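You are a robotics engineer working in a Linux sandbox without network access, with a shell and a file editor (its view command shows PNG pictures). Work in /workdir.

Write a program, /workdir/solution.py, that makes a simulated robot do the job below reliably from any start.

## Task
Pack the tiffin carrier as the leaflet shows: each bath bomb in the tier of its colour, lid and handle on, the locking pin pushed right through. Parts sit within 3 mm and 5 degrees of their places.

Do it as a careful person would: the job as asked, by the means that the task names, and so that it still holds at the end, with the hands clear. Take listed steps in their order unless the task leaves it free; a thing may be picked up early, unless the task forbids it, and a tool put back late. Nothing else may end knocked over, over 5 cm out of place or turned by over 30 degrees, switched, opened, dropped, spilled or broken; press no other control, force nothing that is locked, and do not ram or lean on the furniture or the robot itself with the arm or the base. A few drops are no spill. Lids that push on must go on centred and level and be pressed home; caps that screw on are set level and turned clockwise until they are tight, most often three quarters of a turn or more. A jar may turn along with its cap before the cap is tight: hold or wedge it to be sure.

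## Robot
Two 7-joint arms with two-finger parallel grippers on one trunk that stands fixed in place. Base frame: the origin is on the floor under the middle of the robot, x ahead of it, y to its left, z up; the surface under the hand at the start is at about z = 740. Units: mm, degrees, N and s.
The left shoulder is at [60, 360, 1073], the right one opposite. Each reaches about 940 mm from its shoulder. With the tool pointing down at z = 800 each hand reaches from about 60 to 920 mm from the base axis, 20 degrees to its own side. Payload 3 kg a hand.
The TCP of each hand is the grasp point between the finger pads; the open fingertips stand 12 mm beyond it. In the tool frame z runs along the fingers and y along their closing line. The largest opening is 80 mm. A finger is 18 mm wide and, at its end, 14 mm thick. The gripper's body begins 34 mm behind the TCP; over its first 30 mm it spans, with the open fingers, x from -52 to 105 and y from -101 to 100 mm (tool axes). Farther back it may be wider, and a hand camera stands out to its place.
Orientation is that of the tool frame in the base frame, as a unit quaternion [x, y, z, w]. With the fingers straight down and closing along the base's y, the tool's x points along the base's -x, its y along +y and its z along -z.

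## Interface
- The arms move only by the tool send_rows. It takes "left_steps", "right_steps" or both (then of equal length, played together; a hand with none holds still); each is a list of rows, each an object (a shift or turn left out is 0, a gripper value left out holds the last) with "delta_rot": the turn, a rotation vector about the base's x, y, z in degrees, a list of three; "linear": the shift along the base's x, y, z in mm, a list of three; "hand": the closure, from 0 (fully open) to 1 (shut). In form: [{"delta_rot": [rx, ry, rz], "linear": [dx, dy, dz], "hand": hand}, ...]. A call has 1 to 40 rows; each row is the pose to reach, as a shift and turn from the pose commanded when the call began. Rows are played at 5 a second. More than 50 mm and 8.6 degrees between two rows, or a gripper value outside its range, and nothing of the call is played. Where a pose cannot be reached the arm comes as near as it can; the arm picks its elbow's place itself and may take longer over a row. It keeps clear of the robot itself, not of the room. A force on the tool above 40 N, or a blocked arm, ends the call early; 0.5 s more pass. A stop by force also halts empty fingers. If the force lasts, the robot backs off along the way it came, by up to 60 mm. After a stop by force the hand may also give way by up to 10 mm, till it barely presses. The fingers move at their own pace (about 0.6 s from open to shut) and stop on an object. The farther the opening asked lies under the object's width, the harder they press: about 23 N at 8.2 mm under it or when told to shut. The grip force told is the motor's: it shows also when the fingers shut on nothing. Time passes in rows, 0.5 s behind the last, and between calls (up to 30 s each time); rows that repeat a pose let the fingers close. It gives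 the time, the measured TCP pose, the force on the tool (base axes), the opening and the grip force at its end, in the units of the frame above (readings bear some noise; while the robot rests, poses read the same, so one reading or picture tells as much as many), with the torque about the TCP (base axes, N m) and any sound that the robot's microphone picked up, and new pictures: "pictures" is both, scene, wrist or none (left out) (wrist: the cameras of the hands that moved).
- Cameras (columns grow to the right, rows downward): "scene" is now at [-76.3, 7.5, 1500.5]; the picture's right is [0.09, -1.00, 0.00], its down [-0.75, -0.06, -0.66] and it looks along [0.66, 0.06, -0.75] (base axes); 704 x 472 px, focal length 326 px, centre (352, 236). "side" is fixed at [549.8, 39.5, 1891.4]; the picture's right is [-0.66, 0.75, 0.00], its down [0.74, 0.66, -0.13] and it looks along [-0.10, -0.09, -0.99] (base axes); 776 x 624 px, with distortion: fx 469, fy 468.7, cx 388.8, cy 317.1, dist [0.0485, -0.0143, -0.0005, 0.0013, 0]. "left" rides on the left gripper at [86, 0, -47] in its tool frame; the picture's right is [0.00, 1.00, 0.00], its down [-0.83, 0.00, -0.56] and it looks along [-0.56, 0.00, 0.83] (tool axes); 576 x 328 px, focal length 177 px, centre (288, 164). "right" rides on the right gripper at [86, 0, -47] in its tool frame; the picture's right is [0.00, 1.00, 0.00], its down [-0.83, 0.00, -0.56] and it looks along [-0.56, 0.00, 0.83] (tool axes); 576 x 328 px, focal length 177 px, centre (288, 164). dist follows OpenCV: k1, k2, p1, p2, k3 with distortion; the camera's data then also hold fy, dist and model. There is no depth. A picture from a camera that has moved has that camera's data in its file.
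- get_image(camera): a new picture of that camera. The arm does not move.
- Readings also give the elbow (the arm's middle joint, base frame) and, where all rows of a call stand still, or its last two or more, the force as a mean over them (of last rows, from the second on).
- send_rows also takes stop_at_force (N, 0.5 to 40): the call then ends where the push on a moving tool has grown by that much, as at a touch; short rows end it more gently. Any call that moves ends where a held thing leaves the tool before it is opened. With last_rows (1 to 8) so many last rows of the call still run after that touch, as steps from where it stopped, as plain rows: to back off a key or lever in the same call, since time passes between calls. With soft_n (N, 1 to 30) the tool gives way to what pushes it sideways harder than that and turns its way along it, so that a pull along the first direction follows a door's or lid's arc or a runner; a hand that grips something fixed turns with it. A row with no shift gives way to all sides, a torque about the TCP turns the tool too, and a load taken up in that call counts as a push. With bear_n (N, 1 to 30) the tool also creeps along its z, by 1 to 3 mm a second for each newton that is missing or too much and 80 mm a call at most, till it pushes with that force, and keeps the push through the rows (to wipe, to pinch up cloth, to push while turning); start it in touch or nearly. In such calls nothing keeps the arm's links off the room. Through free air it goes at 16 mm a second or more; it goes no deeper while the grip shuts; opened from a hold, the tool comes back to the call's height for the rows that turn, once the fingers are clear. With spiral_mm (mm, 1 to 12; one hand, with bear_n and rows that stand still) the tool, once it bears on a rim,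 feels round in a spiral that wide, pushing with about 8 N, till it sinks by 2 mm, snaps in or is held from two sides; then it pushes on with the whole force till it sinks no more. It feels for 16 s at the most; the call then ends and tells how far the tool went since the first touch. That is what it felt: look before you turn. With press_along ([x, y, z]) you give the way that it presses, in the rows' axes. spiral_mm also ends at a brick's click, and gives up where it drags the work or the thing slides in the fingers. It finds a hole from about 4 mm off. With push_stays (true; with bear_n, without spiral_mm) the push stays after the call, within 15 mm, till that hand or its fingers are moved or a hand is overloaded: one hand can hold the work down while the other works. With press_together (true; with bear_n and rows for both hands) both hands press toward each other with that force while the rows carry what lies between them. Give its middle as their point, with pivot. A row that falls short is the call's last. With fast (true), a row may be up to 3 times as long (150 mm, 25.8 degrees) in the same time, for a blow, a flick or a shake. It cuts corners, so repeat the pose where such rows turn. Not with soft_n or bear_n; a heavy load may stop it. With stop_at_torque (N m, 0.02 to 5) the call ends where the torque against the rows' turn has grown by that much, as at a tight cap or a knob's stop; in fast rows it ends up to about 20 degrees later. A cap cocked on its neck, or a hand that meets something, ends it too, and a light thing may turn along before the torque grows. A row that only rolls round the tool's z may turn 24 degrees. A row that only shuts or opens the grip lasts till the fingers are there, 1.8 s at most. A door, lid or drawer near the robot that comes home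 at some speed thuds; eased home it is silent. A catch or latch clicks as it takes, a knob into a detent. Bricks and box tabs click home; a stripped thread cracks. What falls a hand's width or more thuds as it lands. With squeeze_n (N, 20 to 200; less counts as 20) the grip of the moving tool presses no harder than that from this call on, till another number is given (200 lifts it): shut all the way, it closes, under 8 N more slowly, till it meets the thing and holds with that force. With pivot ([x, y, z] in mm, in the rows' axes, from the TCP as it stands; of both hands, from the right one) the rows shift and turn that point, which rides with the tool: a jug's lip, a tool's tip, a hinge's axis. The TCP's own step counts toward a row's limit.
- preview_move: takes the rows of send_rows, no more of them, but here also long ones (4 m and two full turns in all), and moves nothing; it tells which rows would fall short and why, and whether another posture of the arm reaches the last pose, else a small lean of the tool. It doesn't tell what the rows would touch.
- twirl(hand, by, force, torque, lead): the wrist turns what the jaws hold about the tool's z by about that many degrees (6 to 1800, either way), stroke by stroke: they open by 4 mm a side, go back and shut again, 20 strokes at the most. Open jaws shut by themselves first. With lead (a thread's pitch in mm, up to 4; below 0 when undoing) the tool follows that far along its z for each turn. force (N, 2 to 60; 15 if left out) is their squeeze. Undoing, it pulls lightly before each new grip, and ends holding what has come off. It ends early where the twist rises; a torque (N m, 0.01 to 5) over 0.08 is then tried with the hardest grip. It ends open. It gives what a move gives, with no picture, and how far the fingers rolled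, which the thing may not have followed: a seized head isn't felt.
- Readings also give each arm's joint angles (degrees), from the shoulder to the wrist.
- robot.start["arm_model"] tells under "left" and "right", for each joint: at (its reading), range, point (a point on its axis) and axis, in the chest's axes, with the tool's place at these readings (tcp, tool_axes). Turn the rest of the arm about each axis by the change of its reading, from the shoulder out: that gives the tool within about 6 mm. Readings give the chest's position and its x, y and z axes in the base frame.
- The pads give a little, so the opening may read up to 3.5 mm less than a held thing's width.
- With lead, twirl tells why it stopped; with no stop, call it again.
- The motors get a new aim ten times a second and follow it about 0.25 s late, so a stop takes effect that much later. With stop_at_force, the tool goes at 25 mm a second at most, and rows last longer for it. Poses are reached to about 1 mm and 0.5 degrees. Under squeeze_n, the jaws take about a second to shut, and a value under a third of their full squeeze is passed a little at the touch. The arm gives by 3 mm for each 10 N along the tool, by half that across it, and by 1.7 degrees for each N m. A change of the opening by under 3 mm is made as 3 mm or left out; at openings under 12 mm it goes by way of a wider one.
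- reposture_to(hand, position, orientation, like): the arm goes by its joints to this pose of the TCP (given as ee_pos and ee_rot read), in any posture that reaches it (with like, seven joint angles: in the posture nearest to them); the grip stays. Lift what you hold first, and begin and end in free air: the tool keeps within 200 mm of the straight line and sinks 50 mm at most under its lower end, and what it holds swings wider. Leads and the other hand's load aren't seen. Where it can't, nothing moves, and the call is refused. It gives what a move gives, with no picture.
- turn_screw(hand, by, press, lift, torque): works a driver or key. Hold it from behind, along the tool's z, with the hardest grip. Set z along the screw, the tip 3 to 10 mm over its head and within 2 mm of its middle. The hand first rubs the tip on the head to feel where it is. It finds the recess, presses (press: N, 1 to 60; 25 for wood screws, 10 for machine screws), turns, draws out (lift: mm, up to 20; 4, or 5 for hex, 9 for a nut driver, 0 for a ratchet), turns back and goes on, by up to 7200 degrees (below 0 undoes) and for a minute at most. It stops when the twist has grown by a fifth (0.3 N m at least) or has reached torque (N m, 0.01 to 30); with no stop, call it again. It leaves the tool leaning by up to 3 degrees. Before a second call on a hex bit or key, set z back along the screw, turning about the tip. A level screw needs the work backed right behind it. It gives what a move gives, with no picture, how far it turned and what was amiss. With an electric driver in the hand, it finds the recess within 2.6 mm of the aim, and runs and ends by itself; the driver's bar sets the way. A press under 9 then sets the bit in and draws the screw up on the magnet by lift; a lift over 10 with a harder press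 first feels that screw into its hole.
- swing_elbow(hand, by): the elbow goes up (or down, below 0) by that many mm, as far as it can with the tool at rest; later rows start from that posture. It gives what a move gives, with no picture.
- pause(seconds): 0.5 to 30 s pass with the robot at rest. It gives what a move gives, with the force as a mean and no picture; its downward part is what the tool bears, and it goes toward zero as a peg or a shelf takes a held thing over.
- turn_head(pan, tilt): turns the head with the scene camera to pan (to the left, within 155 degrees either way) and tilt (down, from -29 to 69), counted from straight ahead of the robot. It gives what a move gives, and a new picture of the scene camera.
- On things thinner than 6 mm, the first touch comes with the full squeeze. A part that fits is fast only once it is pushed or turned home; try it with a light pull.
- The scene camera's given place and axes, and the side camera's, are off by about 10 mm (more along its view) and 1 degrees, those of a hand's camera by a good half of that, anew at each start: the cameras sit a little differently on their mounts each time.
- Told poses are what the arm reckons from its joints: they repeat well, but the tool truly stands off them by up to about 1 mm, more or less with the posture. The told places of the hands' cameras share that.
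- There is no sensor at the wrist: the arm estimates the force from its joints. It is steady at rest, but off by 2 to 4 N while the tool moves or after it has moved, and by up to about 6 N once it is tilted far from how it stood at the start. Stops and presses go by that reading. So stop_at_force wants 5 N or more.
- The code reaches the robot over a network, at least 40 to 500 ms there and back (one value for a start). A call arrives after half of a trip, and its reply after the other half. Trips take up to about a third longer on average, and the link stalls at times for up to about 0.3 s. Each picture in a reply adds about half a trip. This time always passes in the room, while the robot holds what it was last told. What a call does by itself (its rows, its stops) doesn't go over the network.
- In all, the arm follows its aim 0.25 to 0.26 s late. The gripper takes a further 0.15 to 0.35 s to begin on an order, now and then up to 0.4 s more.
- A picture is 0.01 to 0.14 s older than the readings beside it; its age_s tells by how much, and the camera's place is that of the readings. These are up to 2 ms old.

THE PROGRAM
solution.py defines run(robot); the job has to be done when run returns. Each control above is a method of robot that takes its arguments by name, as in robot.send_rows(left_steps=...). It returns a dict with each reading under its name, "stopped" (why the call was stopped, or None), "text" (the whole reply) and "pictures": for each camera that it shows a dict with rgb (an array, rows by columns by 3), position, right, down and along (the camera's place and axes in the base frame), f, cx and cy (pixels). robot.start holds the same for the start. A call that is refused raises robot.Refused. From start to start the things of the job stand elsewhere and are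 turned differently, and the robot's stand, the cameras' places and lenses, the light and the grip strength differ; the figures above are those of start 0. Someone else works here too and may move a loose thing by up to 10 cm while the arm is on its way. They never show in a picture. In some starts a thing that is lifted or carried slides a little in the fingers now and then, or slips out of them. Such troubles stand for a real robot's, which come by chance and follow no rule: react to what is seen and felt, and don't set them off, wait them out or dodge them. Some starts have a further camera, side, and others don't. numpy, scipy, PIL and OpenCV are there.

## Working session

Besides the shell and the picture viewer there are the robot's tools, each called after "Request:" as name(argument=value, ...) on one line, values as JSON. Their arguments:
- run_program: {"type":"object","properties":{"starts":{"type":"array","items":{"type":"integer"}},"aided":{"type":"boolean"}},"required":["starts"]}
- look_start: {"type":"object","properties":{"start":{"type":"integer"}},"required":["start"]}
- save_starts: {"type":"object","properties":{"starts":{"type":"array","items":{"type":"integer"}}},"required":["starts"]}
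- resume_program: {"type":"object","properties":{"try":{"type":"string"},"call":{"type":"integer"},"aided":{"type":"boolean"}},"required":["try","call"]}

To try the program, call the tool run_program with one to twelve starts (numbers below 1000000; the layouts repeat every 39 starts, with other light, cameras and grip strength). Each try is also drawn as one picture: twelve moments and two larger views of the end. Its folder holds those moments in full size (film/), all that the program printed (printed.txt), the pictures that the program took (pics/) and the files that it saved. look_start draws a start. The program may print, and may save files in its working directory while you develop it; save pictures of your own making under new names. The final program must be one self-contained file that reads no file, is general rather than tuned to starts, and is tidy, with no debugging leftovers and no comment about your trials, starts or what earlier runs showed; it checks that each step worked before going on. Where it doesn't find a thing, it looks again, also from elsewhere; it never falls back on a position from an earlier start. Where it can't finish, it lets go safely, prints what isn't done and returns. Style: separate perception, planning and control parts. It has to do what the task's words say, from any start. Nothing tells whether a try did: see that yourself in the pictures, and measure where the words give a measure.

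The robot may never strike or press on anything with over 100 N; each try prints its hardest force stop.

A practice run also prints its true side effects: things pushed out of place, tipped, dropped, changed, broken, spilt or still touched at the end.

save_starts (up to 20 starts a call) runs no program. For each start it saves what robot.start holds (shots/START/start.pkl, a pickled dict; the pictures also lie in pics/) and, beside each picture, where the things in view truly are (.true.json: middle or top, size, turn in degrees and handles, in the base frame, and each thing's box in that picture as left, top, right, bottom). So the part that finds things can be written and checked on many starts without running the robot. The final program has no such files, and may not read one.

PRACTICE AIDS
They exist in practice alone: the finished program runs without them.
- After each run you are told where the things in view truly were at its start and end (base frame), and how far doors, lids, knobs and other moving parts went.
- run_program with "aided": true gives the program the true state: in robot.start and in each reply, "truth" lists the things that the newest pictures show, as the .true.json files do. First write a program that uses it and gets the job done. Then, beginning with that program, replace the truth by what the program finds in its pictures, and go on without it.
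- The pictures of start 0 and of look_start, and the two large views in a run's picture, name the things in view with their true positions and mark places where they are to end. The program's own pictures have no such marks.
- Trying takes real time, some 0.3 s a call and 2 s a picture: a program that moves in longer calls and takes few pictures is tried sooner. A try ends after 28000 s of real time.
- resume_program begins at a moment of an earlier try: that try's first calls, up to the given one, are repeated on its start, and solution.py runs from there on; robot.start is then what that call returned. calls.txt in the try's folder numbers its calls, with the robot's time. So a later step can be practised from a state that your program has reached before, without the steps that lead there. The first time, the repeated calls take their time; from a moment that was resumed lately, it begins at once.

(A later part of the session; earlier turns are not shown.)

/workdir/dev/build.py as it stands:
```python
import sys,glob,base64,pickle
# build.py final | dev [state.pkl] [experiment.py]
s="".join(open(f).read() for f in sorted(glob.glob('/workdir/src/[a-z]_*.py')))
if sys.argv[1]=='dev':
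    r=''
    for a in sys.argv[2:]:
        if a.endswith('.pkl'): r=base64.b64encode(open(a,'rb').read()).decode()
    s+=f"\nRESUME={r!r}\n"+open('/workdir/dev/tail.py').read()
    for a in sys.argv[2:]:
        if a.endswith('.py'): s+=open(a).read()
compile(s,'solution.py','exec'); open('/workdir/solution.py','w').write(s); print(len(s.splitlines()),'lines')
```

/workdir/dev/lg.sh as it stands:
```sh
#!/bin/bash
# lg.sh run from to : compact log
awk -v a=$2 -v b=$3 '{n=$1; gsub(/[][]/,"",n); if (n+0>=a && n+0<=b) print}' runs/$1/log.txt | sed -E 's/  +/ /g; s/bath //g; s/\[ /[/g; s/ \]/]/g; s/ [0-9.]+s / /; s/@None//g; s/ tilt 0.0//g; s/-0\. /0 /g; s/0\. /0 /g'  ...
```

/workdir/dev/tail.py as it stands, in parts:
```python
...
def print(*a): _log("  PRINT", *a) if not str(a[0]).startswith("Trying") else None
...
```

```bash
cd /workdir && cat > dev/t_rel.py <<'EOF'
import re,sys,glob
rows=[]
for f in sorted(sum((glob.glob(f'runs/{r}_*/log.txt') for r in sys.argv[1:]),[])):
    L=open(f).read().splitlines()
    for i,l in enumerate(L):
        m=re.search(r'grip (\w+) 40 -> ([\d.]+)',l)
        if not m: continue
        rel=[x for x in L[max(0,i-6):i] if ' grip ' in x]
        took=[x for x in L[:i] if re.search(r'grip \w+ 0 -> 4',x)][-1]
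        at=[x for x in L[max(0,i-9):i] if '   at [' in x]
        nxt=[x for x in L[i:i+8] if 'in_tier' in x]
        g=lambda s:re.search(r'-> ([\d.]+) ([\d.]+)',s).groups()
        rows.append((float(g(rel[-1])[0]),f.split('/')[1],g(took),len(rel),float(m.group(2))>44,re.search(r'at (\[.*?\])',at[-1]).group(1) if at else '', re.search(r'True (\[.*?\])',nxt[0]).group(1) if nxt and 'True' in nxt[0] else ''))
for r in sorted(rows): print(r[0],r[1][:3]+r[1][9:],*r[2],r[3],'STAY' if r[4] else '',re.sub(' +',' ',r[5]),re.sub(' +',' ',r[6]))
EOF
python dev/t_rel.py 037 039 040 041
```

```text
49.8 03771 46.9 44.3 3  [ 0.2 0.5 14.1] [-1.5 0.5]
50.0 03757 47.3 29.6 3 STAY [ 0.7 -0.3 15. ] 
50.0 04012 47.2 42.9 1  [ 0.7 0.5 13.5] [-1.5 -0.5]
50.2 03762 47.2 39.0 3  [-0.5 0.7 13.5] [-1. 1.5]
50.2 03762 47.2 39.0 5 STAY [-0.3 -1.1 14.9] 
50.2 03762 47.5 38.2 1  [-0.8 0.4 13.2] [ 0.5 -1. ]
50.2 03771 47.4 44.8 1  [-1.1 0.2 14.2] [-1. -0.5]
50.2 03771 47.5 44.7 1  [-0.4 0.8 13.6] [-0.5 1.5]
50.2 03775 47.2 35.0 1 STAY [-0.6 -0.9 15.7] 
50.2 03975 47.2 34.1 1  [ 0.7 -0.5 13.5] [ 1. -0.5]
50.2 03975 47.2 35.2 3  [-0.1 1.2 12.6] [0.5 0. ]
50.2 03975 47.5 35.0 1 STAY [ 1.2 0.5 15.7] 
50.2 0411 47.1 35.4 1  [ 0.2 0. 13.4] [-1.5 1.5]
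50.2 0411 47.4 35.9 1  [ 0.2 0.7 13.5] [ 0.5 -0.5]
50.2 0412 47.5 22.5 1  [-0.4 0.4 13.2] [-1. 0.]
50.3 0413 47.3 41.1 1  [-0.3 0.4 13.1] [-0.5 1. ]
50.3 0413 47.3 42.0 1  [ 0.4 -0.6 13.8] [ 0. -0.5]
50.4 03943 47.6 29.6 1  [-0.4 -0.9 13.6] [-0.5 0. ]
50.4 03952 47.0 38.8 3  [ 0.2 0.1 13.3] [ 1. -0.5]
50.4 03952 47.3 38.7 1  [-0.4 0.1 12.9] [0.5 0. ]
50.4 04012 47.2 43.8 3  [-0.1 -0.1 13.2] [-0.5 0.5]
50.4 04012 47.6 44.3 1  [-0.2 0.7 13.5] [-2.5 1.5]
50.4 04110 47.4 36.2 1  [-0.5 -0.7 14.4] [-0.5 0.5]
50.4 04112 47.2 43.4 3  [-0.2 -0.7 14.2] [-1. 0.5]
50.4 0413 47.5 41.8 1  [ 0.7 -0.1 13.3] [ 0. -0.5]
50.5 0401 47.4 36.8 1  [ 0.3 0.7 13.6] [ 0.5 -0.5]
50.5 0402 47.5 22.9 1  [-0.6 -0.1 12.9] [-1. 1.5]
50.5 0412 47.5 22.9 1  [-0.4 -0.1 13.7] [-1. 2.]
50.5 0413 47.5 40.9 3  [ 0.1 0.1 13.1] [ 0. -0.5]
50.6 03743 47.6 30.2 1  [ 0.3 0. 13.8] [0. 0.]
50.6 03750 47.5 21.8 1  [-0.5 -0.8 13.6] [ 1. -0.5]
50.6 03757 47.6 29.8 1  [ 0.2 -0.9 13.3] [ 0.5 -1. ]
50.6 04014 47.9 40.7 1  [ 0.1 0.7 13.5] [-0.5 0. ]
50.7 03752 47.6 39.3 1  [-0.5 -0.5 13.5] [0.5 0. ]
50.7 03754 46.8 34.3 3  [-0.4 0.3 12.9] [-0.5 0.5]
50.7 03754 47.7 34.2 1  [ 0.2 0.1 13.8] [ 0.5 -0.5]
50.7 03771 47.7 45.0 1  [-0.4 -0.3 13.7] [0. 0.]
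50.7 03773 47.6 29.5 1  [-0.3 0.2 13.9] [0. 0.]
50.7 03954 47.7 33.8 1  [-1.1 -0.6 13.6] [-1. 0.]
50.8 03743 47.4 29.4 1  [ 0.5 -1. 13.7] [0. 1.]
50.8 03750 47.7 22.0 1  [-0.8 -0.6 14. ] [0.5 1. ]
50.8 03757 47.8 29.8 1  [ 0.8 -0.9 13.6] [ 0.5 -1.5]
50.8 03762 47.9 39.1 1  [ 0.4 -0.2 14.1] [0.5 0.5]
50.8 03767 47.8 22.0 1  [-0.4 -0.3 13.3] [-0.5 0. ]
50.8 03775 47.9 35.3 1  [-0.4 -0.3 13.3] [0. 0.]
50.8 03962 47.5 38.5 1  [-0.1 0.3 13.5] [-1. 0.]
50.8 03962 47.9 39.0 1  [ 0.3 -0.5 13.9] [0. 1.]
50.8 03962 47.9 39.0 1  [ 0.4 -0.2 14.4] [-0.5 0. ]
50.8 0401 47.7 36.2 1  [-0.7 -0.7 13. ] [-1. 0.]
50.8 0401 48.0 36.3 1  [-0. 0.8 13.5] [0. 0.5]
50.8 04012 47.6 44.2 1  [-0.3 0.2 13.4] [0. 0.5]
50.8 04012 47.6 44.2 1  [-0.8 0.7 13.4] [-0.5 0.5]
50.8 04014 46.8 40.9 3  [ 0.6 0.6 13.6] [0.5 0. ]
50.9 03750 48.1 21.7 1  [-0.3 -0.6 13.6] [-0.5 -1.5]
50.9 03750 48.1 22.5 1  [ 0.2 -0.7 13.9] [-2.5 -6. ]
50.9 03757 47.4 29.4 1  [-0. -0.1 13.5] [-0.5 0. ]
50.9 03767 47.9 22.1 1  [ 0.1 1.4 13.4] [-0.5 1. ]
51.0 03743 47.4 30.1 1  [-0.3 0.2 13.9] [0.5 1. ]
51.0 03752 47.9 39.0 1  [-0.5 0. 12.8] [0. 0.]
51.0 03752 47.9 39.2 1  [ 0.6 0.2 13.1] [0. 0.]
51.0 03754 47.7 34.5 1  [ 0.3 -1. 13.4] [0. 0.]
51.0 03754 48.0 34.1 1  [ 0.1 -0.7 13.5] [ 0.5 -1. ]
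51.0 03757 48.0 29.6 1  [ 0.8 -0.2 14. ] [1.5 0. ]
51.0 03943 47.6 29.9 1  [-0.2 -0.4 13.5] [ 0.5 -1. ]
51.0 03952 47.9 38.6 1  [ 0.4 -0.2 14. ] [ 0.5 -0.5]
51.0 03954 48.0 33.6 1  [-0.4 -0.3 13.9] [ 0. -1.]
51.0 0402 47.8 23.0 1  [-0.3 0.4 13.2] [0. 0.]
51.0 0402 48.1 23.1 1  [ 0.4 0.4 13.2] [0. 1.]
51.0 0412 48.1 22.7 1  [ 0.1 -0.4 14.2] [1. 0.]
51.0 0416 47.8 38.0 1  [ 0.5 -0.6 14.3] [0.5 0. ]
51.1 03750 48.1 21.8 1  [ 0. 0. 13.7] [1. 0.]
51.1 03767 48.2 21.8 1  [ 0.8 1. 13.3] [0.5 0. ]
51.1 03773 47.6 29.0 1  [ 0.8 0.3 14.1] [2. 0.]
51.1 03773 47.6 29.0 1  [-0.2 0.4 13.2] [0. 0.]
51.1 03773 48.0 28.7 1  [ 0.3 0.6 13.2] [-0.5 -0.5]
51.1 0401 47.4 33.6 5  [-0.8 0.3 13.8] [-0.5 0.5]
51.1 0411 47.1 35.2 1  [ 0.2 -0.6 13.2] [-0.5 0. ]
51.1 0411 47.4 35.7 1  [ 0.6 -0.1 13.4] [ 0. -1.]
51.1 0411 47.4 36.0 1  [-0.6 -0.9 13.4] [-0.5 -0.5]
51.1 0411 48.0 36.2 1 STAY [-0.6 -0.3 13.8] 
51.2 03762 47.9 39.0 1  [-0.1 0. 13.5] [0. 0.5]
51.2 03767 48.2 22.2 1  [ 0.6 -0.4 13.4] [ 1. -1.]
51.2 03775 47.5 34.3 1  [-0. -1.3 13.6] [-0.5 -0.5]
51.2 03775 47.5 34.9 1  [ 0.4 -0. 13.3] [0. 0.]
51.2 03943 47.6 30.2 1  [-0.3 -0. 13.2] [-1. 0.5]
51.2 03962 47.9 39.0 1  [ 0.1 -0.4 13.4] [0. 0.]
51.2 03975 47.5 34.7 3  [ 0. -0.3 13.2] [ 0. -0.5]
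51.2 04012 48.0 44.4 1 STAY [-0.1 -0.6 13.9] 
51.3 03754 48.0 33.9 1 STAY [-0.3 0.2 13.5] 
51.3 03954 48.0 33.9 1  [-0. 0.6 13.8] [-1. 0.]
51.3 0409 48.1 28.1 1  [ 0.7 -0.5 14. ] [1. 0.]
51.4 03743 47.8 30.0 1  [ 1.8 0.7 13.3] [ 1.5 -0.5]
51.4 03771 46.7 44.8 5 STAY [ 1.2 -0.5 13.4] 
51.5 03752 47.6 39.1 5  [ 1. -0.1 13. ] [1. 0.]
51.5 03762 47.5 38.1 5 STAY [ 1.1 -0.9 13.7] 
51.5 03775 47.5 34.8 1  [ 0.1 0.3 13. ] [ 1. -0.5]
51.5 03962 47.9 38.8 1 STAY [-0.9 -0.4 13.9] 
51.5 03975 47.9 35.2 1 STAY [ 0.3 0. 14. ] 
51.5 04013 47.3 41.0 1  [-0.1 0.5 13.6] [-0.5 0.5]
51.5 0411 48.0 36.4 1 STAY [ 0.5 -0.4 14. ] 
```

```bash
cd /workdir && python dev/build.py dev && rm -rf /tmp/src_042 && cp -r src /tmp/src_042
```

```text
2023 lines
```

Request:
run_program(starts=[94,102,115,108,116,85,86,97,98,100,103,104], aided=true)

```text
start 94: the program ran to its end; ended at 1524 s after 392 calls; force stops 0; side effects: none; picture: runs/042_start94/film.png
truly, at the start (base frame, mm): tiffin frame middle [548.0, 11.0, 834.0], turned -170.0 degrees; green tier middle [570.0, 367.0, 759.0], turned -103.0 degrees; green bath bomb middle [357.0, -76.0, 751.0], turned -111.0 degrees; yellow tier middle [400.0, 112.0, 759.0], turned -121.0 degrees; yellow bath bomb middle [462.0, -256.0, 751.0], turned -55.0 degrees; pink tier middle [583.0, 146.0, 759.0], turned -118.0 degrees; pink bath bomb middle [335.0, -195.0, 751.0], turned -95.0 degrees; blue tier middle [411.0, 277.0, 759.0], turned -162.0 degrees; blue bath bomb middle [456.0, -103.0, 751.0], turned -63.0 degrees; tiffin lid middle [621.0, -323.0, 755.0], turned -4.0 degrees; tiffin handle middle [651.0, -112.0, 753.0], turned -80.0 degrees; locking pin middle [563.0, -145.0, 763.0], turned -97.0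 degrees; leaflet middle [788.0, 104.0, 873.0], turned -90.0 degrees; handle rest middle [587.0, -144.0, 752.0], turned -97.0 degrees
truly, at the end (base frame, mm): tiffin frame middle [549.0, 12.0, 834.0], turned -169.0 degrees; green tier middle [550.0, 12.0, 765.0], turned -169.0 degrees; green bath bomb middle [550.0, 12.0, 764.0], turned -177.0 degrees; yellow tier middle [550.0, 12.0, 799.0], turned -169.0 degrees; yellow bath bomb middle [549.0, 11.0, 798.0], turned -90.0 degrees; pink tier middle [549.0, 12.0, 833.0], turned -169.0 degrees; pink bath bomb middle [549.0, 12.0, 832.0], turned -133.0 degrees; blue tier middle [548.0, 12.0, 867.0], turned -168.0 degrees; blue bath bomb middle [548.0, 12.0, 866.0], turned -79.0 degrees; tiffin lid middle [548.0, 13.0, 895.0], turned -10.0 degrees; tiffin handle middle [549.0, 12.0, 942.0], turned -169.0 degrees; locking pin middle [546.0, 11.0, 916.0], turned -169.0 degrees
calls 392 pics 130 undone [] troubles ["102:green tier isn't over its place", '343:hand met something on its way to locking pin'] moves []

start 102: the program ran to its end; ended at 1601 s after 476 calls; force stops 0; side effects: none; picture: runs/042_start102/film.png
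truly, at the start (base frame, mm): tiffin frame middle [365.0, 9.0, 834.0], turned 123.0 degrees; green tier middle [604.0, 394.0, 759.0], turned 99.0 degrees; green bath bomb middle [388.0, -102.0, 751.0], turned -91.0 degrees; yellow tier middle [373.0, 180.0, 759.0], turned 175.0 degrees; yellow bath bomb middle [328.0, -253.0, 751.0], turned 155.0 degrees; pink tier middle [570.0, 112.0, 759.0], turned 157.0 degrees; pink bath bomb middle [273.0, -101.0, 751.0], turned -175.0 degrees; blue tier middle [379.0, 361.0, 759.0], turned -38.0 degrees; blue bath bomb middle [575.0, -50.0, 751.0], turned 77.0 degrees; tiffin lid middle [463.0, -261.0, 755.0], turned -169.0 degrees; tiffin handle middle [644.0, -260.0, 753.0], turned -78.0 degrees; locking pin middle [555.0, -171.0, 763.0], turned -101.0 degrees; leaflet middle [806.0, 76.0, 873.0], turned -93.0 degrees; handle rest middle [579.0, -172.0, 752.0], turned -101.0 degrees
truly, at the end (base frame, mm): tiffin frame middle [365.0, 9.0, 834.0], turned 125.0 degrees; green tier middle [365.0, 9.0, 765.0], turned 125.0 degrees; green bath bomb middle [364.0, 9.0, 764.0], turned -137.0 degrees; yellow tier middle [365.0, 9.0, 799.0], turned 125.0 degrees; yellow bath bomb middle [366.0, 8.0, 798.0], turned -26.0 degrees; pink tier middle [365.0, 9.0, 833.0], turned 125.0 degrees; pink bath bomb middle [364.0, 10.0, 832.0], turned 167.0 degrees; blue tier middle [365.0, 8.0, 867.0], turned -55.0 degrees; blue bath bomb middle [365.0, 9.0, 866.0], turned 178.0 degrees; tiffin lid middle [365.0, 9.0, 895.0], turned -168.0 degrees; tiffin handle middle [365.0, 10.0, 942.0], turned 125.0 degrees; locking pin middle [367.0, 6.0, 916.0], turned -55.0 degrees
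calls 476 pics 147 undone [] troubles ["189:yellow tier isn't over its place", "215:pink bomb isn't where it was", '373:handle has left fingers', '392:handle has left fingers'] moves ['215:pink bath bomb:54']

start 115: the program ran to its end; ended at 2240 s after 695 calls; force stops 0; side effects: none; picture: runs/042_start115/film.png
truly, at the start (base frame, mm): tiffin frame middle [592.0, 128.0, 834.0], turned -58.0 degrees; green tier middle [616.0, 463.0, 759.0], turned 54.0 degrees; green bath bomb middle [353.0, 110.0, 751.0], turned -178.0 degrees; yellow tier middle [438.0, 257.0, 759.0], turned 117.0 degrees; yellow bath bomb middle [402.0, -275.0, 751.0], turned 177.0 degrees; pink tier middle [630.0, 296.0, 759.0], turned -85.0 degrees; pink bath bomb middle [394.0, 26.0, 751.0], turned -16.0 degrees; blue tier middle [456.0, 473.0, 759.0], turned -110.0 degrees; blue bath bomb middle [392.0, -53.0, 751.0], turned 105.0 degrees; tiffin lid middle [526.0, -244.0, 755.0], turned -89.0 degrees; tiffin handle middle [690.0, -48.0, 782.0], turned 170.0 degrees; locking pin middle [657.0, -144.0, 745.0], turned 80.0 degrees; handle rest middle [621.0, -60.0, 752.0], turned -98.0 degrees; leaflet middle [863.0, 138.0, 873.0], turned -88.0 degrees
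truly, at the end (base frame, mm): tiffin frame middle [593.0, 127.0, 834.0], turned -57.0 degrees; green tier middle [593.0, 128.0, 765.0], turned -57.0 degrees; green bath bomb middle [593.0, 128.0, 764.0], turned 59.0 degrees; yellow tier middle [593.0, 128.0, 799.0], turned 123.0 degrees; yellow bath bomb middle [593.0, 127.0, 798.0], turned 157.0 degrees; pink tier middle [593.0, 128.0, 833.0], turned -57.0 degrees; pink bath bomb middle [594.0, 127.0, 832.0], turned 24.0 degrees; blue tier middle [594.0, 127.0, 867.0], turned -57.0 degrees; blue bath bomb middle [594.0, 127.0, 866.0], turned 162.0 degrees; tiffin lid middle [594.0, 127.0, 895.0], turned -97.0 degrees; tiffin handle middle [594.0, 127.0, 942.0], turned 123.0 degrees; locking pin middle [592.0, 130.0, 916.0], turned 123.0 degrees
calls 695 pics 208 undone [] troubles ["165:yellow tier isn't over its place", "175:yellow tier isn't over its place", "207:yellow tier isn't over its place", "301:yellow tier isn't over its place", '328:yellow bomb has moved', '334:yellow tier has moved', '340:yellow bomb has moved', '349:yellow tier has moved'] moves []

start 108: the program ran to its end; ended at 1429 s after 395 calls; force stops 0; side effects: none; picture: runs/042_start108/film.png
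truly, at the start (base frame, mm): tiffin frame middle [643.0, 31.0, 834.0], turned -85.0 degrees; green tier middle [745.0, 474.0, 759.0], turned 113.0 degrees; green bath bomb middle [525.0, 115.0, 751.0], turned 83.0 degrees; yellow tier middle [527.0, 252.0, 759.0], turned -91.0 degrees; yellow bath bomb middle [465.0, -143.0, 751.0], turned -88.0 degrees; pink tier middle [778.0, 236.0, 759.0], turned -77.0 degrees; pink bath bomb middle [624.0, -145.0, 751.0], turned -12.0 degrees; blue tier middle [596.0, 418.0, 759.0], turned 134.0 degrees; blue bath bomb middle [521.0, -36.0, 751.0], turned 1.0 degrees; tiffin lid middle [637.0, -264.0, 755.0], turned -67.0 degrees; tiffin handle middle [834.0, 61.0, 778.0], turned -35.0 degrees; locking pin middle [751.0, -74.0, 763.0], turned -100.0 degrees; handle rest middle [775.0, -74.0, 752.0], turned -100.0 degrees
truly, at the end (base frame, mm): tiffin frame middle [644.0, 31.0, 834.0], turned -85.0 degrees; green tier middle [644.0, 31.0, 765.0], turned 95.0 degrees; yellow tier middle [643.0, 31.0, 799.0], turned -85.0 degrees; yellow bath bomb middle [644.0, 30.0, 798.0], turned -68.0 degrees; pink tier middle [644.0, 31.0, 833.0], turned -85.0 degrees; pink bath bomb middle [644.0, 31.0, 832.0], turned -9.0 degrees; blue tier middle [644.0, 30.0, 867.0], turned 95.0 degrees; blue bath bomb middle [642.0, 30.0, 866.0], turned -28.0 degrees; tiffin lid middle [644.0, 29.0, 895.0], turned -74.0 degrees; tiffin handle middle [644.0, 31.0, 942.0], turned -85.0 degrees; locking pin middle [644.0, 27.0, 916.0], turned -85.0 degrees
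calls 395 pics 127 undone [] troubles [] moves []

start 116: the program ran to its end; ended at 1684 s after 425 calls; force stops 0; side effects: none; picture: runs/042_start116/film.png
truly, at the start (base frame, mm): tiffin frame middle [491.0, 86.0, 834.0], turned -174.0 degrees; green tier middle [666.0, 404.0, 759.0], turned -22.0 degrees; green bath bomb middle [462.0, -66.0, 751.0], turned 16.0 degrees; yellow tier middle [525.0, 231.0, 759.0], turned -86.0 degrees; yellow bath bomb middle [419.0, -166.0, 751.0], turned 144.0 degrees; pink tier middle [645.0, 206.0, 759.0], turned 78.0 degrees; pink bath bomb middle [580.0, -210.0, 751.0], turned -78.0 degrees; blue tier middle [499.0, 395.0, 759.0], turned 84.0 degrees; blue bath bomb middle [595.0, 32.0, 751.0], turned 28.0 degrees; tiffin lid middle [596.0, -325.0, 755.0], turned -135.0 degrees; tiffin handle middle [699.0, -203.0, 778.0], turned -90.0 degrees; locking pin middle [677.0, -16.0, 763.0], turned -87.0 degrees; handle rest middle [700.0, -12.0, 752.0], turned -87.0 degrees
truly, at the end (base frame, mm): tiffin frame middle [491.0, 84.0, 834.0], turned -171.0 degrees; green tier middle [491.0, 84.0, 765.0], turned -171.0 degrees; green bath bomb middle [492.0, 83.0, 764.0], turned -105.0 degrees; yellow tier middle [491.0, 84.0, 799.0], turned 9.0 degrees; yellow bath bomb middle [492.0, 82.0, 798.0], turned -122.0 degrees; pink tier middle [492.0, 84.0, 833.0], turned 9.0 degrees; pink bath bomb middle [491.0, 85.0, 832.0], turned -132.0 degrees; blue tier middle [492.0, 84.0, 867.0], turned 10.0 degrees; blue bath bomb middle [492.0, 85.0, 866.0], turned -27.0 degrees; tiffin lid middle [492.0, 83.0, 895.0], turned -129.0 degrees; tiffin handle middle [492.0, 84.0, 942.0], turned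 -171.0 degrees; locking pin middle [489.0, 83.0, 916.0], turned -171.0 degrees
calls 425 pics 138 undone [] troubles [] moves ['52:yellow tier:73']

start 85: the program did not end by itself; ended at 124 s after 52 calls; force stops 0; side effects: none; picture: runs/042_start85/film.png
truly, at the start (base frame, mm): tiffin frame middle [497.0, 24.0, 834.0], turned 4.0 degrees; green tier middle [628.0, 379.0, 759.0], turned -160.0 degrees; green bath bomb middle [390.0, -16.0, 751.0], turned -22.0 degrees; yellow tier middle [316.0, 167.0, 759.0], turned 58.0 degrees; yellow bath bomb middle [437.0, -210.0, 751.0], turned -149.0 degrees; pink tier middle [533.0, 177.0, 759.0], turned 104.0 degrees; pink bath bomb middle [356.0, -105.0, 751.0], turned 137.0 degrees; blue tier middle [321.0, 357.0, 759.0], turned 60.0 degrees; blue bath bomb middle [436.0, -115.0, 751.0], turned -9.0 degrees; tiffin lid middle [589.0, -346.0, 755.0], turned 45.0 degrees; tiffin handle middle [618.0, -134.0, 778.0], turned -103.0 degrees; locking pin middle [517.0, -148.0, 763.0], turned -89.0 degrees; handle rest middle [540.0, -144.0, 752.0], turned -89.0 degrees; leaflet middle [780.0, -59.0, 873.0], turned -86.0 degrees
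truly, at the end (base frame, mm): tiffin frame middle [497.0, 24.0, 834.0], turned 4.0 degrees; green tier middle [628.0, 379.0, 759.0], turned -160.0 degrees; green bath bomb middle [390.0, -16.0, 751.0], turned -22.0 degrees; yellow tier middle [316.0, 167.0, 759.0], turned 58.0 degrees; yellow bath bomb middle [437.0, -210.0, 751.0], turned -149.0 degrees; pink tier middle [533.0, 177.0, 759.0], turned 104.0 degrees; pink bath bomb middle [356.0, -105.0, 751.0], turned 137.0 degrees; blue tier middle [321.0, 357.0, 759.0], turned 60.0 degrees; blue bath bomb middle [436.0, -115.0, 751.0], turned -9.0 degrees; tiffin lid middle [589.0, -346.0, 755.0], turned 45.0 degrees; tiffin handle middle [618.0, -134.0, 778.0], turned -103.0 degrees; locking pin middle [517.0, -148.0, 763.0], turned -89.0 degrees; handle rest middle [540.0, -144.0, 752.0], turned -89.0 degrees

start 86: the program ran to its end; ended at 1488 s after 374 calls; force stops 0; side effects: none; picture: runs/042_start86/film.png
truly, at the start (base frame, mm): tiffin frame middle [685.0, -29.0, 834.0], turned 164.0 degrees; green tier middle [714.0, 370.0, 759.0], turned -34.0 degrees; green bath bomb middle [519.0, -54.0, 751.0], turned -41.0 degrees; yellow tier middle [445.0, 90.0, 759.0], turned -69.0 degrees; yellow bath bomb middle [382.0, -166.0, 751.0], turned -44.0 degrees; pink tier middle [683.0, 144.0, 759.0], turned -178.0 degrees; pink bath bomb middle [390.0, -35.0, 751.0], turned 137.0 degrees; blue tier middle [504.0, 282.0, 759.0], turned -89.0 degrees; blue bath bomb middle [487.0, -172.0, 751.0], turned 156.0 degrees; tiffin lid middle [503.0, -328.0, 755.0], turned 172.0 degrees; tiffin handle middle [722.0, -224.0, 782.0], turned -140.0 degrees; locking pin middle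 [625.0, -194.0, 763.0], turned -82.0 degrees; handle rest middle [648.0, -187.0, 752.0], turned -82.0 degrees
truly, at the end (base frame, mm): tiffin frame middle [686.0, -30.0, 834.0], turned 164.0 degrees; green tier middle [686.0, -30.0, 765.0], turned 164.0 degrees; green bath bomb middle [686.0, -31.0, 764.0], turned 143.0 degrees; yellow tier middle [686.0, -30.0, 799.0], turned -16.0 degrees; yellow bath bomb middle [687.0, -30.0, 798.0], turned 17.0 degrees; pink tier middle [686.0, -30.0, 833.0], turned 164.0 degrees; pink bath bomb middle [686.0, -30.0, 832.0], turned 149.0 degrees; blue tier middle [686.0, -30.0, 867.0], turned -16.0 degrees; blue bath bomb middle [686.0, -30.0, 866.0], turned -133.0 degrees; tiffin lid middle [686.0, -31.0, 895.0], turned 178.0 degrees; tiffin handle middle [686.0, -31.0, 942.0], turned 164.0 degrees; locking pin middle [683.0, -29.0, 916.0], turned 164.0 degrees
calls 374 pics 126 undone [] troubles ["335:locking pin isn't over its place"] moves []

start 97: the program ran to its end; ended at 2119 s after 605 calls; force stops 0; side effects: none; picture: runs/042_start97/film.png
truly, at the start (base frame, mm): tiffin frame middle [429.0, -6.0, 834.0], turned 67.0 degrees; green tier middle [487.0, 366.0, 759.0], turned -175.0 degrees; green bath bomb middle [310.0, -12.0, 751.0], turned 34.0 degrees; yellow tier middle [354.0, 222.0, 759.0], turned -57.0 degrees; yellow bath bomb middle [478.0, -180.0, 751.0], turned 20.0 degrees; pink tier middle [506.0, 160.0, 759.0], turned 165.0 degrees; pink bath bomb middle [337.0, -196.0, 751.0], turned -36.0 degrees; blue tier middle [339.0, 450.0, 759.0], turned 116.0 degrees; blue bath bomb middle [389.0, -115.0, 751.0], turned -166.0 degrees; tiffin lid middle [592.0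, -221.0, 755.0], turned -106.0 degrees; tiffin handle middle [614.0, -74.0, 786.0], turned -98.0 degrees; locking pin middle [571.0, -72.0, 763.0], turned -98.0 degrees; leaflet middle [762.0, 158.0, 873.0], turned -93.0 degrees; handle rest middle [594.0, -71.0, 752.0], turned -98.0 degrees
truly, at the end (base frame, mm): tiffin frame middle [429.0, -6.0, 834.0], turned 68.0 degrees; green tier middle [429.0, -5.0, 765.0], turned 68.0 degrees; green bath bomb middle [429.0, -6.0, 764.0], turned -51.0 degrees; yellow tier middle [429.0, -5.0, 799.0], turned -111.0 degrees; yellow bath bomb middle [430.0, -4.0, 798.0], turned -23.0 degrees; pink tier middle [429.0, -6.0, 833.0], turned -111.0 degrees; pink bath bomb middle [430.0, -6.0, 832.0], turned 74.0 degrees; blue tier middle [430.0, -6.0, 867.0], turned 68.0 degrees; blue bath bomb middle [430.0, -6.0, 866.0], turned 7.0 degrees; tiffin lid middle [429.0, -6.0, 895.0], turned -86.0 degrees; tiffin handle middle [430.0, -5.0, 942.0], turned -112.0 degrees; locking pin middle [429.0, -8.0, 916.0], turned -111.0 degrees
calls 605 pics 180 undone [] troubles ['136:yellow bomb has left fingers', "245:pink tier isn't over its place", '249:pink tier has left fingers', '549:locking pin has left fingers'] moves []

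start 98: the program ran to its end; ended at 1712 s after 443 calls; force stops 0; side effects: none; picture: runs/042_start98/film.png
truly, at the start (base frame, mm): tiffin frame middle [496.0, 18.0, 834.0], turned -89.0 degrees; green tier middle [656.0, 361.0, 759.0], turned 26.0 degrees; green bath bomb middle [385.0, 27.0, 751.0], turned 122.0 degrees; yellow tier middle [379.0, 197.0, 759.0], turned 31.0 degrees; yellow bath bomb middle [431.0, -295.0, 751.0], turned 119.0 degrees; pink tier middle [582.0, 175.0, 759.0], turned -40.0 degrees; pink bath bomb middle [368.0, -105.0, 751.0], turned -28.0 degrees; blue tier middle [398.0, 425.0, 759.0], turned 122.0 degrees; blue bath bomb middle [499.0, -123.0, 751.0], turned -169.0 degrees; tiffin lid middle [577.0, -340.0, 755.0], turned -74.0 degrees; tiffin handle middle [639.0, -133.0, 786.0], turned -88.0 degrees; locking pin middle [596.0, -138.0, 763.0], turned -88.0 degrees; handle rest middle [619.0, -134.0, 752.0], turned -88.0 degrees; leaflet middle [828.0, 21.0, 873.0], turned -83.0 degrees
truly, at the end (base frame, mm): tiffin frame middle [497.0, 18.0, 834.0], turned -87.0 degrees; green tier middle [497.0, 19.0, 765.0], turned -87.0 degrees; green bath bomb middle [497.0, 18.0, 764.0], turned 5.0 degrees; yellow tier middle [498.0, 18.0, 799.0], turned 93.0 degrees; yellow bath bomb middle [498.0, 20.0, 798.0], turned -147.0 degrees; pink tier middle [497.0, 19.0, 833.0], turned -87.0 degrees; pink bath bomb middle [497.0, 19.0, 832.0], turned -63.0 degrees; blue tier middle [497.0, 18.0, 867.0], turned 93.0 degrees; blue bath bomb middle [498.0, 17.0, 866.0], turned 165.0 degrees; tiffin lid middle [497.0, 18.0, 895.0], turned -75.0 degrees; tiffin handle middle [498.0, 19.0, 942.0],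 turned -87.0 degrees; locking pin middle [498.0, 15.0, 916.0], turned -87.0 degrees
calls 443 pics 133 undone [] troubles ["303:blue tier isn't over its place"] moves []

start 100: the program ran to its end; ended at 1871 s after 515 calls; force stops 0; side effects: none; picture: runs/042_start100/film.png
truly, at the start (base frame, mm): tiffin frame middle [419.0, 106.0, 834.0], turned 6.0 degrees; green tier middle [564.0, 398.0, 759.0], turned -3.0 degrees; green bath bomb middle [294.0, 108.0, 751.0], turned -9.0 degrees; yellow tier middle [318.0, 270.0, 759.0], turned -83.0 degrees; yellow bath bomb middle [412.0, -110.0, 751.0], turned -92.0 degrees; pink tier middle [600.0, 223.0, 759.0], turned -160.0 degrees; pink bath bomb middle [275.0, -105.0, 751.0], turned 131.0 degrees; blue tier middle [391.0, 417.0, 759.0], turned 74.0 degrees; blue bath bomb middle [365.0, 2.0, 751.0], turned -136.0 degrees; tiffin lid middle [550.0, -189.0, 755.0], turned -72.0 degrees; tiffin handle middle [577.0, 37.0, 786.0], turned -53.0 degrees; locking pin middle [545.0, 8.0, 763.0], turned -53.0 degrees; leaflet middle [788.0, 118.0, 873.0], turned -90.0 degrees; handle rest middle [561.0, 25.0, 752.0], turned -53.0 degrees
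truly, at the end (base frame, mm): tiffin frame middle [419.0, 106.0, 834.0], turned 6.0 degrees; green tier middle [419.0, 106.0, 765.0], turned -174.0 degrees; green bath bomb middle [420.0, 105.0, 764.0], turned 160.0 degrees; yellow tier middle [419.0, 106.0, 799.0], turned 6.0 degrees; yellow bath bomb middle [417.0, 106.0, 798.0], turned -4.0 degrees; pink tier middle [418.0, 106.0, 833.0], turned -174.0 degrees; pink bath bomb middle [418.0, 105.0, 832.0], turned 151.0 degrees; blue tier middle [419.0, 106.0, 867.0], turned 7.0 degrees; blue bath bomb middle [419.0, 106.0, 866.0], turned -103.0 degrees; tiffin lid middle [420.0, 106.0, 895.0], turned -64.0 degrees; tiffin handle middle [420.0, 106.0, 942.0], turned 6.0 degrees; locking pin middle [416.0, 105.0, 916.0], turned -174.0 degrees
calls 515 pics 158 undone [] troubles ['93:green bomb stayed in fingers', '297:blue bomb stayed in fingers'] moves []

start 103: the program ran to its end; ended at 1629 s after 442 calls; force stops 0; side effects: none; picture: runs/042_start103/film.png
truly, at the start (base frame, mm): tiffin frame middle [437.0, 168.0, 834.0], turned 0.0 degrees; green tier middle [609.0, 526.0, 759.0], turned 173.0 degrees; green bath bomb middle [327.0, 151.0, 751.0], turned 15.0 degrees; yellow tier middle [424.0, 314.0, 759.0], turned -64.0 degrees; yellow bath bomb middle [400.0, -131.0, 751.0], turned -36.0 degrees; pink tier middle [621.0, 218.0, 759.0], turned 134.0 degrees; pink bath bomb middle [348.0, 2.0, 751.0], turned -30.0 degrees; blue tier middle [409.0, 503.0, 759.0], turned 119.0 degrees; blue bath bomb middle [459.0, 52.0, 751.0], turned 107.0 degrees; tiffin lid middle [551.0, -142.0, 755.0], turned -104.0 degrees; tiffin handle middle [615.0, 26.0, 786.0], turned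 -104.0 degrees; locking pin middle [573.0, 33.0, 763.0], turned -104.0 degrees; handle rest middle [596.0, 31.0, 752.0], turned -104.0 degrees; leaflet middle [813.0, 254.0, 873.0], turned -87.0 degrees
truly, at the end (base frame, mm): tiffin frame middle [437.0, 168.0, 834.0], turned 1.0 degrees; green tier middle [438.0, 168.0, 765.0], turned 1.0 degrees; green bath bomb middle [438.0, 167.0, 764.0], turned -94.0 degrees; yellow tier middle [437.0, 169.0, 799.0], turned 1.0 degrees; yellow bath bomb middle [438.0, 168.0, 798.0], turned -22.0 degrees; pink tier middle [437.0, 169.0, 833.0], turned -179.0 degrees; pink bath bomb middle [436.0, 169.0, 832.0], turned -28.0 degrees; blue tier middle [436.0, 169.0, 867.0], turned -179.0 degrees; blue bath bomb middle [437.0, 168.0, 866.0], turned 159.0 degrees; tiffin lid middle [437.0, 169.0, 895.0], turned -90.0 degrees; tiffin handle middle [437.0, 168.0, 942.0], turned -179.0 degrees; locking pin middle [441.0, 169.0, 916.0], turned 1.0 degrees
calls 442 pics 138 undone [] troubles ['337:lid has left fingers'] moves []

start 104: the program ran to its end; ended at 1626 s after 493 calls; force stops 0; side effects: none; picture: runs/042_start104/film.png
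truly, at the start (base frame, mm): tiffin frame middle [530.0, 200.0, 834.0], turned 168.0 degrees; green tier middle [652.0, 448.0, 759.0], turned -43.0 degrees; green bath bomb middle [456.0, 90.0, 751.0], turned -144.0 degrees; yellow tier middle [500.0, 327.0, 759.0], turned -7.0 degrees; yellow bath bomb middle [562.0, -33.0, 751.0], turned 48.0 degrees; pink tier middle [708.0, 296.0, 759.0], turned -32.0 degrees; pink bath bomb middle [421.0, -97.0, 751.0], turned -31.0 degrees; blue tier middle [458.0, 487.0, 759.0], turned -83.0 degrees; blue bath bomb middle [575.0, 76.0, 751.0], turned 113.0 degrees; tiffin lid middle [557.0, -237.0, 755.0], turned -64.0 degrees; tiffin handle middle [700.0, 112.0, 786.0], turned -111.0 degrees; locking pin middle [658.0, 124.0, 763.0], turned -111.0 degrees; handle rest middle [681.0, 119.0, 752.0], turned -111.0 degrees
truly, at the end (base frame, mm): tiffin frame middle [529.0, 201.0, 834.0], turned 171.0 degrees; green tier middle [529.0, 201.0, 765.0], turned -10.0 degrees; green bath bomb middle [530.0, 200.0, 764.0], turned -90.0 degrees; yellow tier middle [529.0, 201.0, 799.0], turned -9.0 degrees; yellow bath bomb middle [530.0, 200.0, 798.0], turned 64.0 degrees; pink tier middle [528.0, 201.0, 833.0], turned -9.0 degrees; pink bath bomb middle [528.0, 200.0, 832.0], turned -22.0 degrees; blue tier middle [529.0, 201.0, 867.0], turned -9.0 degrees; blue bath bomb middle [529.0, 202.0, 866.0], turned -164.0 degrees; tiffin lid middle [530.0, 201.0, 895.0], turned -63.0 degrees; tiffin handle middle [529.0, 201.0, 942.0], turned -9.0 degrees; locking pin middle [480.0, -1.0, 745.0], turned -136.0 degrees
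calls 493 pics 145 undone [locking pin] troubles ["170:yellow tier isn't over its place", "387:left arm didn't get there: it fell short", "388:left arm didn't get there: it fell short", "389:left arm didn't get there: it fell short", "390:left arm didn't get there: it fell short", "409:left arm didn't get there: it fell short", "410:left arm didn't get there: it fell short", "411:left arm didn't get there: it fell short"] moves []
```

```bash
cd /workdir; ls runs/042_start85; cat runs/042_start85/printed.txt | tail -20; tail -5 runs/042_start85/calls.txt; tail -8 runs/042_start85/log.txt
```

```text
calls.txt
film
film.png
log.txt
pics
printed.txt
solution.py
48 117.4 s send_rows
49 117.5 s get_image
50 121.4 s send_rows
51 123.8 s send_rows
52 124.0 s get_image
[42]     route left [ 400.  430. 1330.] [538. 162. 817.] [18] 0s
[44]   go left [538. 162. 817.] 0.1s [0.6 0.2] [ 29  22  -6 134   5  25 -51] dq 7.0
[45]     route left [538. 162. 816.] [545. 188. 817.] [14] 0s
[46]   go left [545. 188. 817.] 0.1s [0.5 0.2] [ 49  24 -27 133  24  27  43] dq 29.0
[47]     route left [545. 188. 817.] [320. 152. 817.] [14] 0s
[48]   go left [320. 152. 817.] 0.1s [0.7 0.3] [ 47   2  -8 168   1  10 -32] dq 8.0
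[49]     route left [320. 153. 817.] [314. 168. 819.] [22] 0s
[51]   go left [314. 168. 819.] 0.1s [0.4 0.2] [  35    2    2  161   -6   32 -187] dq 3.0
```

```bash
cd /workdir && dev/lg.sh 042_start104 368 500 'slide True\|cpu\|left \[\|grip' 190 | head -120
```

```text
[369] pic [114] handle@left slip [-0.3 0.2 -1. 0.4 0.2 -0.1] sup 0.82/91 ERR [0.5 0 0.3] 0.2
[369] at [-0.2 -0.2 164.8] ERR [0.5 0.2 -0.1] -1.0
[372] track [115] handle@frame [-0.5 -0.5 163.6] yaw 0.4 tilt 1.4 sup 0.89/99 ERR [1.2 0.2 -0.8] 0.3 T1
[372] ADVANCE locking pin None []
[378] pic [116] locking pin [640.8 77.4 761.9] yaw 68.7 tilt 0.7 sup 0.88/108 ERR [1. -0.1 -0.5] -0.3
[380] pic [116, 117] locking pin [641.3 77.2 761.9] yaw 68.8 tilt 0.7 sup 0.96/234 ERR [1.3 -0.2 -0.5] -0.2
[384] pic [118] locking pin@left slip [0.2 -0.4 0.7 0.2 0 -0.1] sup 0.92/130 ERR [0.6 0.4 -0.2] -0.9 T1
[387] TROUBLE the left arm didn't get there: it fell short
[388] TROUBLE the left arm didn't get there: it fell short
[389] TROUBLE the left arm didn't get there: it fell short
[390] TROUBLE the left arm didn't get there: it fell short
[392] align [444.7 -35.3 791.6]
[393] pic [119] locking pin@left slip [-0.2 0.5 0.3 0.3 0 -0.2] sup 0.92/128 ERR [0 -0.7 -1.] 0.1 T3
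[395] pic [120] locking pin@left slip [0.2 0.6 -0.1 0.2 0 -0.2] sup 0.88/131 ERR [0.5 -0.8 -0.2] -0.1 T3
[398] pic [121] locking pin [445.4 -35.6 746.6] yaw 44.6 tilt 2.2 sup 0.91/100 ERR [0.9 -0.6 -0.3] -0.4 T3
[398] ADVANCE locking pin None []
[401] pic [122] locking pin [445.5 -35.3 746.6] yaw 44.4 tilt 2.2 sup 0.93/102 ERR [1.1 -0.5 -0.3] -0.6 T3
[403] pic [122, 123] locking pin [445.6 -35.5 746.6] yaw 44.4 tilt 2.2 sup 0.94/222 ERR [1.2 -0.6 -0.3] -0.6 T3
[407] pic [124] locking pin@left slip [0.5 0.8 -0.6 0.8 0 -0.7] sup 0.94/125 ERR [0.9 -0.3 0.4] 0.2 T2
[409] TROUBLE the left arm didn't get there: it fell short
[410] TROUBLE the left arm didn't get there: it fell short
[411] TROUBLE the left arm didn't get there: it fell short
[412] TROUBLE the left arm didn't get there: it fell short
[414] align [444.7 -35.3 781.6]
[415] pic [125] locking pin@left slip [-0.1 0.6 0 0.6 0 -0.5] sup 0.86/127 ERR [1.1 0 0.1] 0.4 T3
[417] pic [126] locking pin@left slip [0.4 0.3 -0.3 0.3 0 -0.3] sup 0.84/125 ERR [1.1 0 0.2] 0.1 T2
[420] pic [127] locking pin [444.3 -35.1 746.6] yaw 44.2 tilt 2.2 sup 0.94/104 ERR [1. -0.4 -0.3] -0.8 T2
[420] ADVANCE locking pin None []
[423] pic [128] locking pin [444.2 -35.2 746.6] yaw 44.4 tilt 2.2 sup 0.86/102 ERR [0.8 -0.3 -0.3] -0.6 T2
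[425] pic [128, 129] locking pin [444.3 -35.2 746.6] yaw 44.4 tilt 2.2 sup 0.89/222 ERR [0.9 -0.3 -0.3] -0.6 T2
[429] pic [130] locking pin@left slip [0.5 0.4 0.3 0.1 0 -0.2] sup 0.95/130 ERR [1.4 -0.8 -0.6] 0.3 T2
[431] TROUBLE the left arm didn't get there: it fell short
[432] TROUBLE the left arm didn't get there: it fell short
[433] TROUBLE the left arm didn't get there: it fell short
[434] TROUBLE the left arm didn't get there: it fell short
[436] align [444.7 -35.3 781.6]
[437] pic [131] locking pin@left slip [0.5 0.6 -0.3 0 0.1 -0.1] sup 0.85/126 ERR [1.1 -0.7 0.3] -0.2 T2
[439] pic [132] locking pin@left slip [0.8 0.6 -0.2 -0.2 0.1 -0.1] sup 0.92/126 ERR [1.4 -0.7 -0.3] -0.5 T2
[442] pic [133] locking pin [444.5 -35.8 746.6] yaw 44.6 tilt 2.2 sup 0.90/103 ERR [1.1 -0.8 -0.3] -0.4 T2
[442] ADVANCE locking pin None []
[445] pic [134] locking pin [444.6 -35.8 746.6] yaw 44.3 tilt 2.2 sup 0.94/102 ERR [1.3 -1. -0.3] -0.7 T2
[447] pic [134, 135] locking pin [444.7 -35.5 746.6] yaw 44.2 tilt 2.2 sup 0.96/222 ERR [1.4 -0.7 -0.3] -0.8 T2
[451] pic [136] locking pin@left slip [0.5 0.6 -0.2 0.5 0 -0.5] sup 0.89/126 ERR [0.6 -0.5 -0.] -0.2 T2
[453] TROUBLE the left arm didn't get there: it fell short
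[454] TROUBLE the left arm didn't get there: it fell short
[455] TROUBLE the left arm didn't get there: it fell short
[456] TROUBLE the left arm didn't get there: it fell short
[459] align [444.7 -35.3 781.6]
[460] pic [137] locking pin@left slip [0.2 0.4 0.1 0.2 0 -0.2] sup 0.89/128 ERR [0.5 -0.2 -0.7] -0.3 T3
[462] pic [138] locking pin@left slip [0.4 0.7 -0.1 0.1 0 -0.3] sup 0.89/126 ERR [0.7 -0.9 0.4] -0.3 T3
[465] pic [139] locking pin [444.1 -35.7 746.6] yaw 44.4 tilt 2.2 sup 0.84/102 ERR [0.8 -0.8 -0.3] -0.6 T2
[465] ADVANCE locking pin None []
[470] pic [140] locking pin [444. -36. 746.6] yaw 44.5 tilt 2.2 sup 0.92/102 ERR [0.6 -1.1 -0.3] -0.5 T2
[472] pic [140, 141] locking pin [444. -35.8 746.6] yaw 44.4 tilt 2.2 sup 0.90/222 ERR [0.6 -0.9 -0.3] -0.6 T2
[476] pic [142] locking pin@left slip [-0.1 0.7 -0.3 0.8 0 -0.7] sup 0.91/126 ERR [0.4 -0.8 0.2] -0.1 T2
[478] TROUBLE the left arm didn't get there: it fell short
[479] TROUBLE the left arm didn't get there: it fell short
[480] TROUBLE the left arm didn't get there: it fell short
[483] align [444.7 -35.3 781.6]
[484] pic [143] locking pin@left slip [0.2 0.2 0.4 0.2 0 -0.2] sup 0.69/127 ERR [1.5 0.6 11.2] -0.0 T13
[486] pic [144] locking pin@left slip [-1.6 0.5 1.3 -0.5 0.1 0.1] sup 0.92/125 ERR [1. -1.4 -1.7] -0.7 T2
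[489] pic [145] locking pin [444.8 -35.9 746.6] yaw 43.2 tilt 2.2 sup 0.89/102 ERR [1.2 -0.8 -0.3] -0.8 T2
[491] elbow left 17 [23.5 4.3] [44 -29 -18 134 -14 87 -19]
[493] elbow left 12 [22.4 4.2] [11 -34 -14 112 -8 102 -2]
```

```bash
cd /workdir && dmesg 2>/dev/null | tail -5; free -m; cat /sys/fs/cgroup/memory.max /sys/fs/cgroup/memory.peak /sys/fs/cgroup/memory.events 2>/dev/null; df -h /workdir /tmp | cat; ls -la --time-style=full-iso runs/042_start85 | head; for s in 116 86 97; do ls -la --time-style=full-iso runs/042_start$s/log.txt runs/042_start$s/solution.py; done; ls runs/042_start85/pics | tail -3; python -c "import scipy,numpy,cv2;print(scipy.__version__,numpy.__version__,cv2.__version__)"
```

```text
               total        used        free      shared  buff/cache   available
Mem:            3984         333        3501          13         388        3650
Swap:              0           0           0
Filesystem      Size  Used Avail Use% Mounted on
/dev/vda        252G  4.8G   77G   6% /
/dev/vda        252G  4.8G   77G   6% /
total 1528
drwxr-xr-x   4 agent agent    4096 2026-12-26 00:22:42.699917798 +0000 .
drwxr-xr-x 110 agent agent    4096 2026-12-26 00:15:20.375937663 +0000 ..
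-rw-r--r--   1 agent agent    1041 1970-01-01 00:00:00.000000000 +0000 calls.txt
drwxr-xr-x   2 agent agent    4096 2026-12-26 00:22:41.935917833 +0000 film
-rw-r--r--   1 agent agent 1427615 1970-01-01 00:00:00.000000000 +0000 film.png
-rw-r--r--   1 agent agent    3834 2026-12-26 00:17:59.907930498 +0000 log.txt
drwxr-xr-x   2 agent agent    4096 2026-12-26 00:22:37.095918050 +0000 pics
-rw-r--r--   1 agent agent       0 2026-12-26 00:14:46.167000561 +0000 printed.txt
-rw-r--r--   1 agent agent  110062 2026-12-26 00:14:45.781718422 +0000 solution.py
-rw-r--r-- 1 agent agent  37221 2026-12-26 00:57:42.843823483 +0000 runs/042_start116/log.txt
-rw-r--r-- 1 agent agent 110062 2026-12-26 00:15:00.797230131 +0000 runs/042_start116/solution.py
-rw-r--r-- 1 agent agent  33441 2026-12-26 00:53:55.899833675 +0000 runs/042_start86/log.txt
-rw-r--r-- 1 agent agent 110062 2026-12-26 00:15:17.046861324 +0000 runs/042_start86/solution.py
-rw-r--r-- 1 agent agent  53114 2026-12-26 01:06:53.387798759 +0000 runs/042_start97/log.txt
-rw-r--r-- 1 agent agent 110062 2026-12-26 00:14:44.909222763 +0000 runs/042_start97/solution.py
064_left.png
068_left.json
068_left.png
1.16.1 2.3.5 4.12.0
```

```bash
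cd /workdir && sed -n '/^\[384\]/,/^\[392\]/p' runs/042_start104/log.txt | cut -c1-220; grep -n "Trouble\|TROUBLE" runs/042_start104/log.txt | head -3; sed -n 385,392p runs/042_start104/calls.txt
```

```text
[384]     pic [118] locking pin@left slip [ 0.2 -0.4  0.7  0.2 -0.  -0.1] sup 0.92/130 ERR [ 0.6  0.4 -0.2] -0.9 T1
[384]   cpu 3s
[384] ADVANCE locking pin left []
[384]     route left [635.  62. 797.] [635.  62. 842.] [326. 233. 961.] [326. 233. 916.] [2, 22, 2] 36s
[387]   TROUBLE the left arm didn't get there: it fell short
[387] ADVANCE locking pin left []
[387]     route left [328. 220. 954.] [326. 233. 936.] [326. 233. 916.] [1, 1] 0s
[388]   TROUBLE the left arm didn't get there: it fell short
[388] ADVANCE locking pin left []
[388]     route left [328. 220. 953.] [326. 233. 936.] [326. 233. 916.] [1, 1] 0s
[389]   TROUBLE the left arm didn't get there: it fell short
[389] ADVANCE locking pin left []
[389]     route left [328. 220. 953.] [326. 233. 936.] [326. 233. 916.] [1, 1] 0s
[390]   TROUBLE the left arm didn't get there: it fell short
[390] ADVANCE locking pin left []
[390]     route left [328. 220. 953.] [434. -47. 793.] [16] 2s
[392]   go left [434. -47. 793.] 1.8s [0.4 0.2] [ 84  37 -29 119 -31  41 -51] dq 15.0
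186:[170]   TROUBLE the yellow tier isn't over its place
452:[387]   TROUBLE the left arm didn't get there: it fell short
455:[388]   TROUBLE the left arm didn't get there: it fell short
385 1386.9 s send_rows
386 1390.9 s send_rows
387 1393.8 s send_rows
388 1395.6 s send_rows
389 1397.3 s send_rows
390 1398.9 s send_rows
391 1410.3 s send_rows
392 1411.9 s send_rows
```

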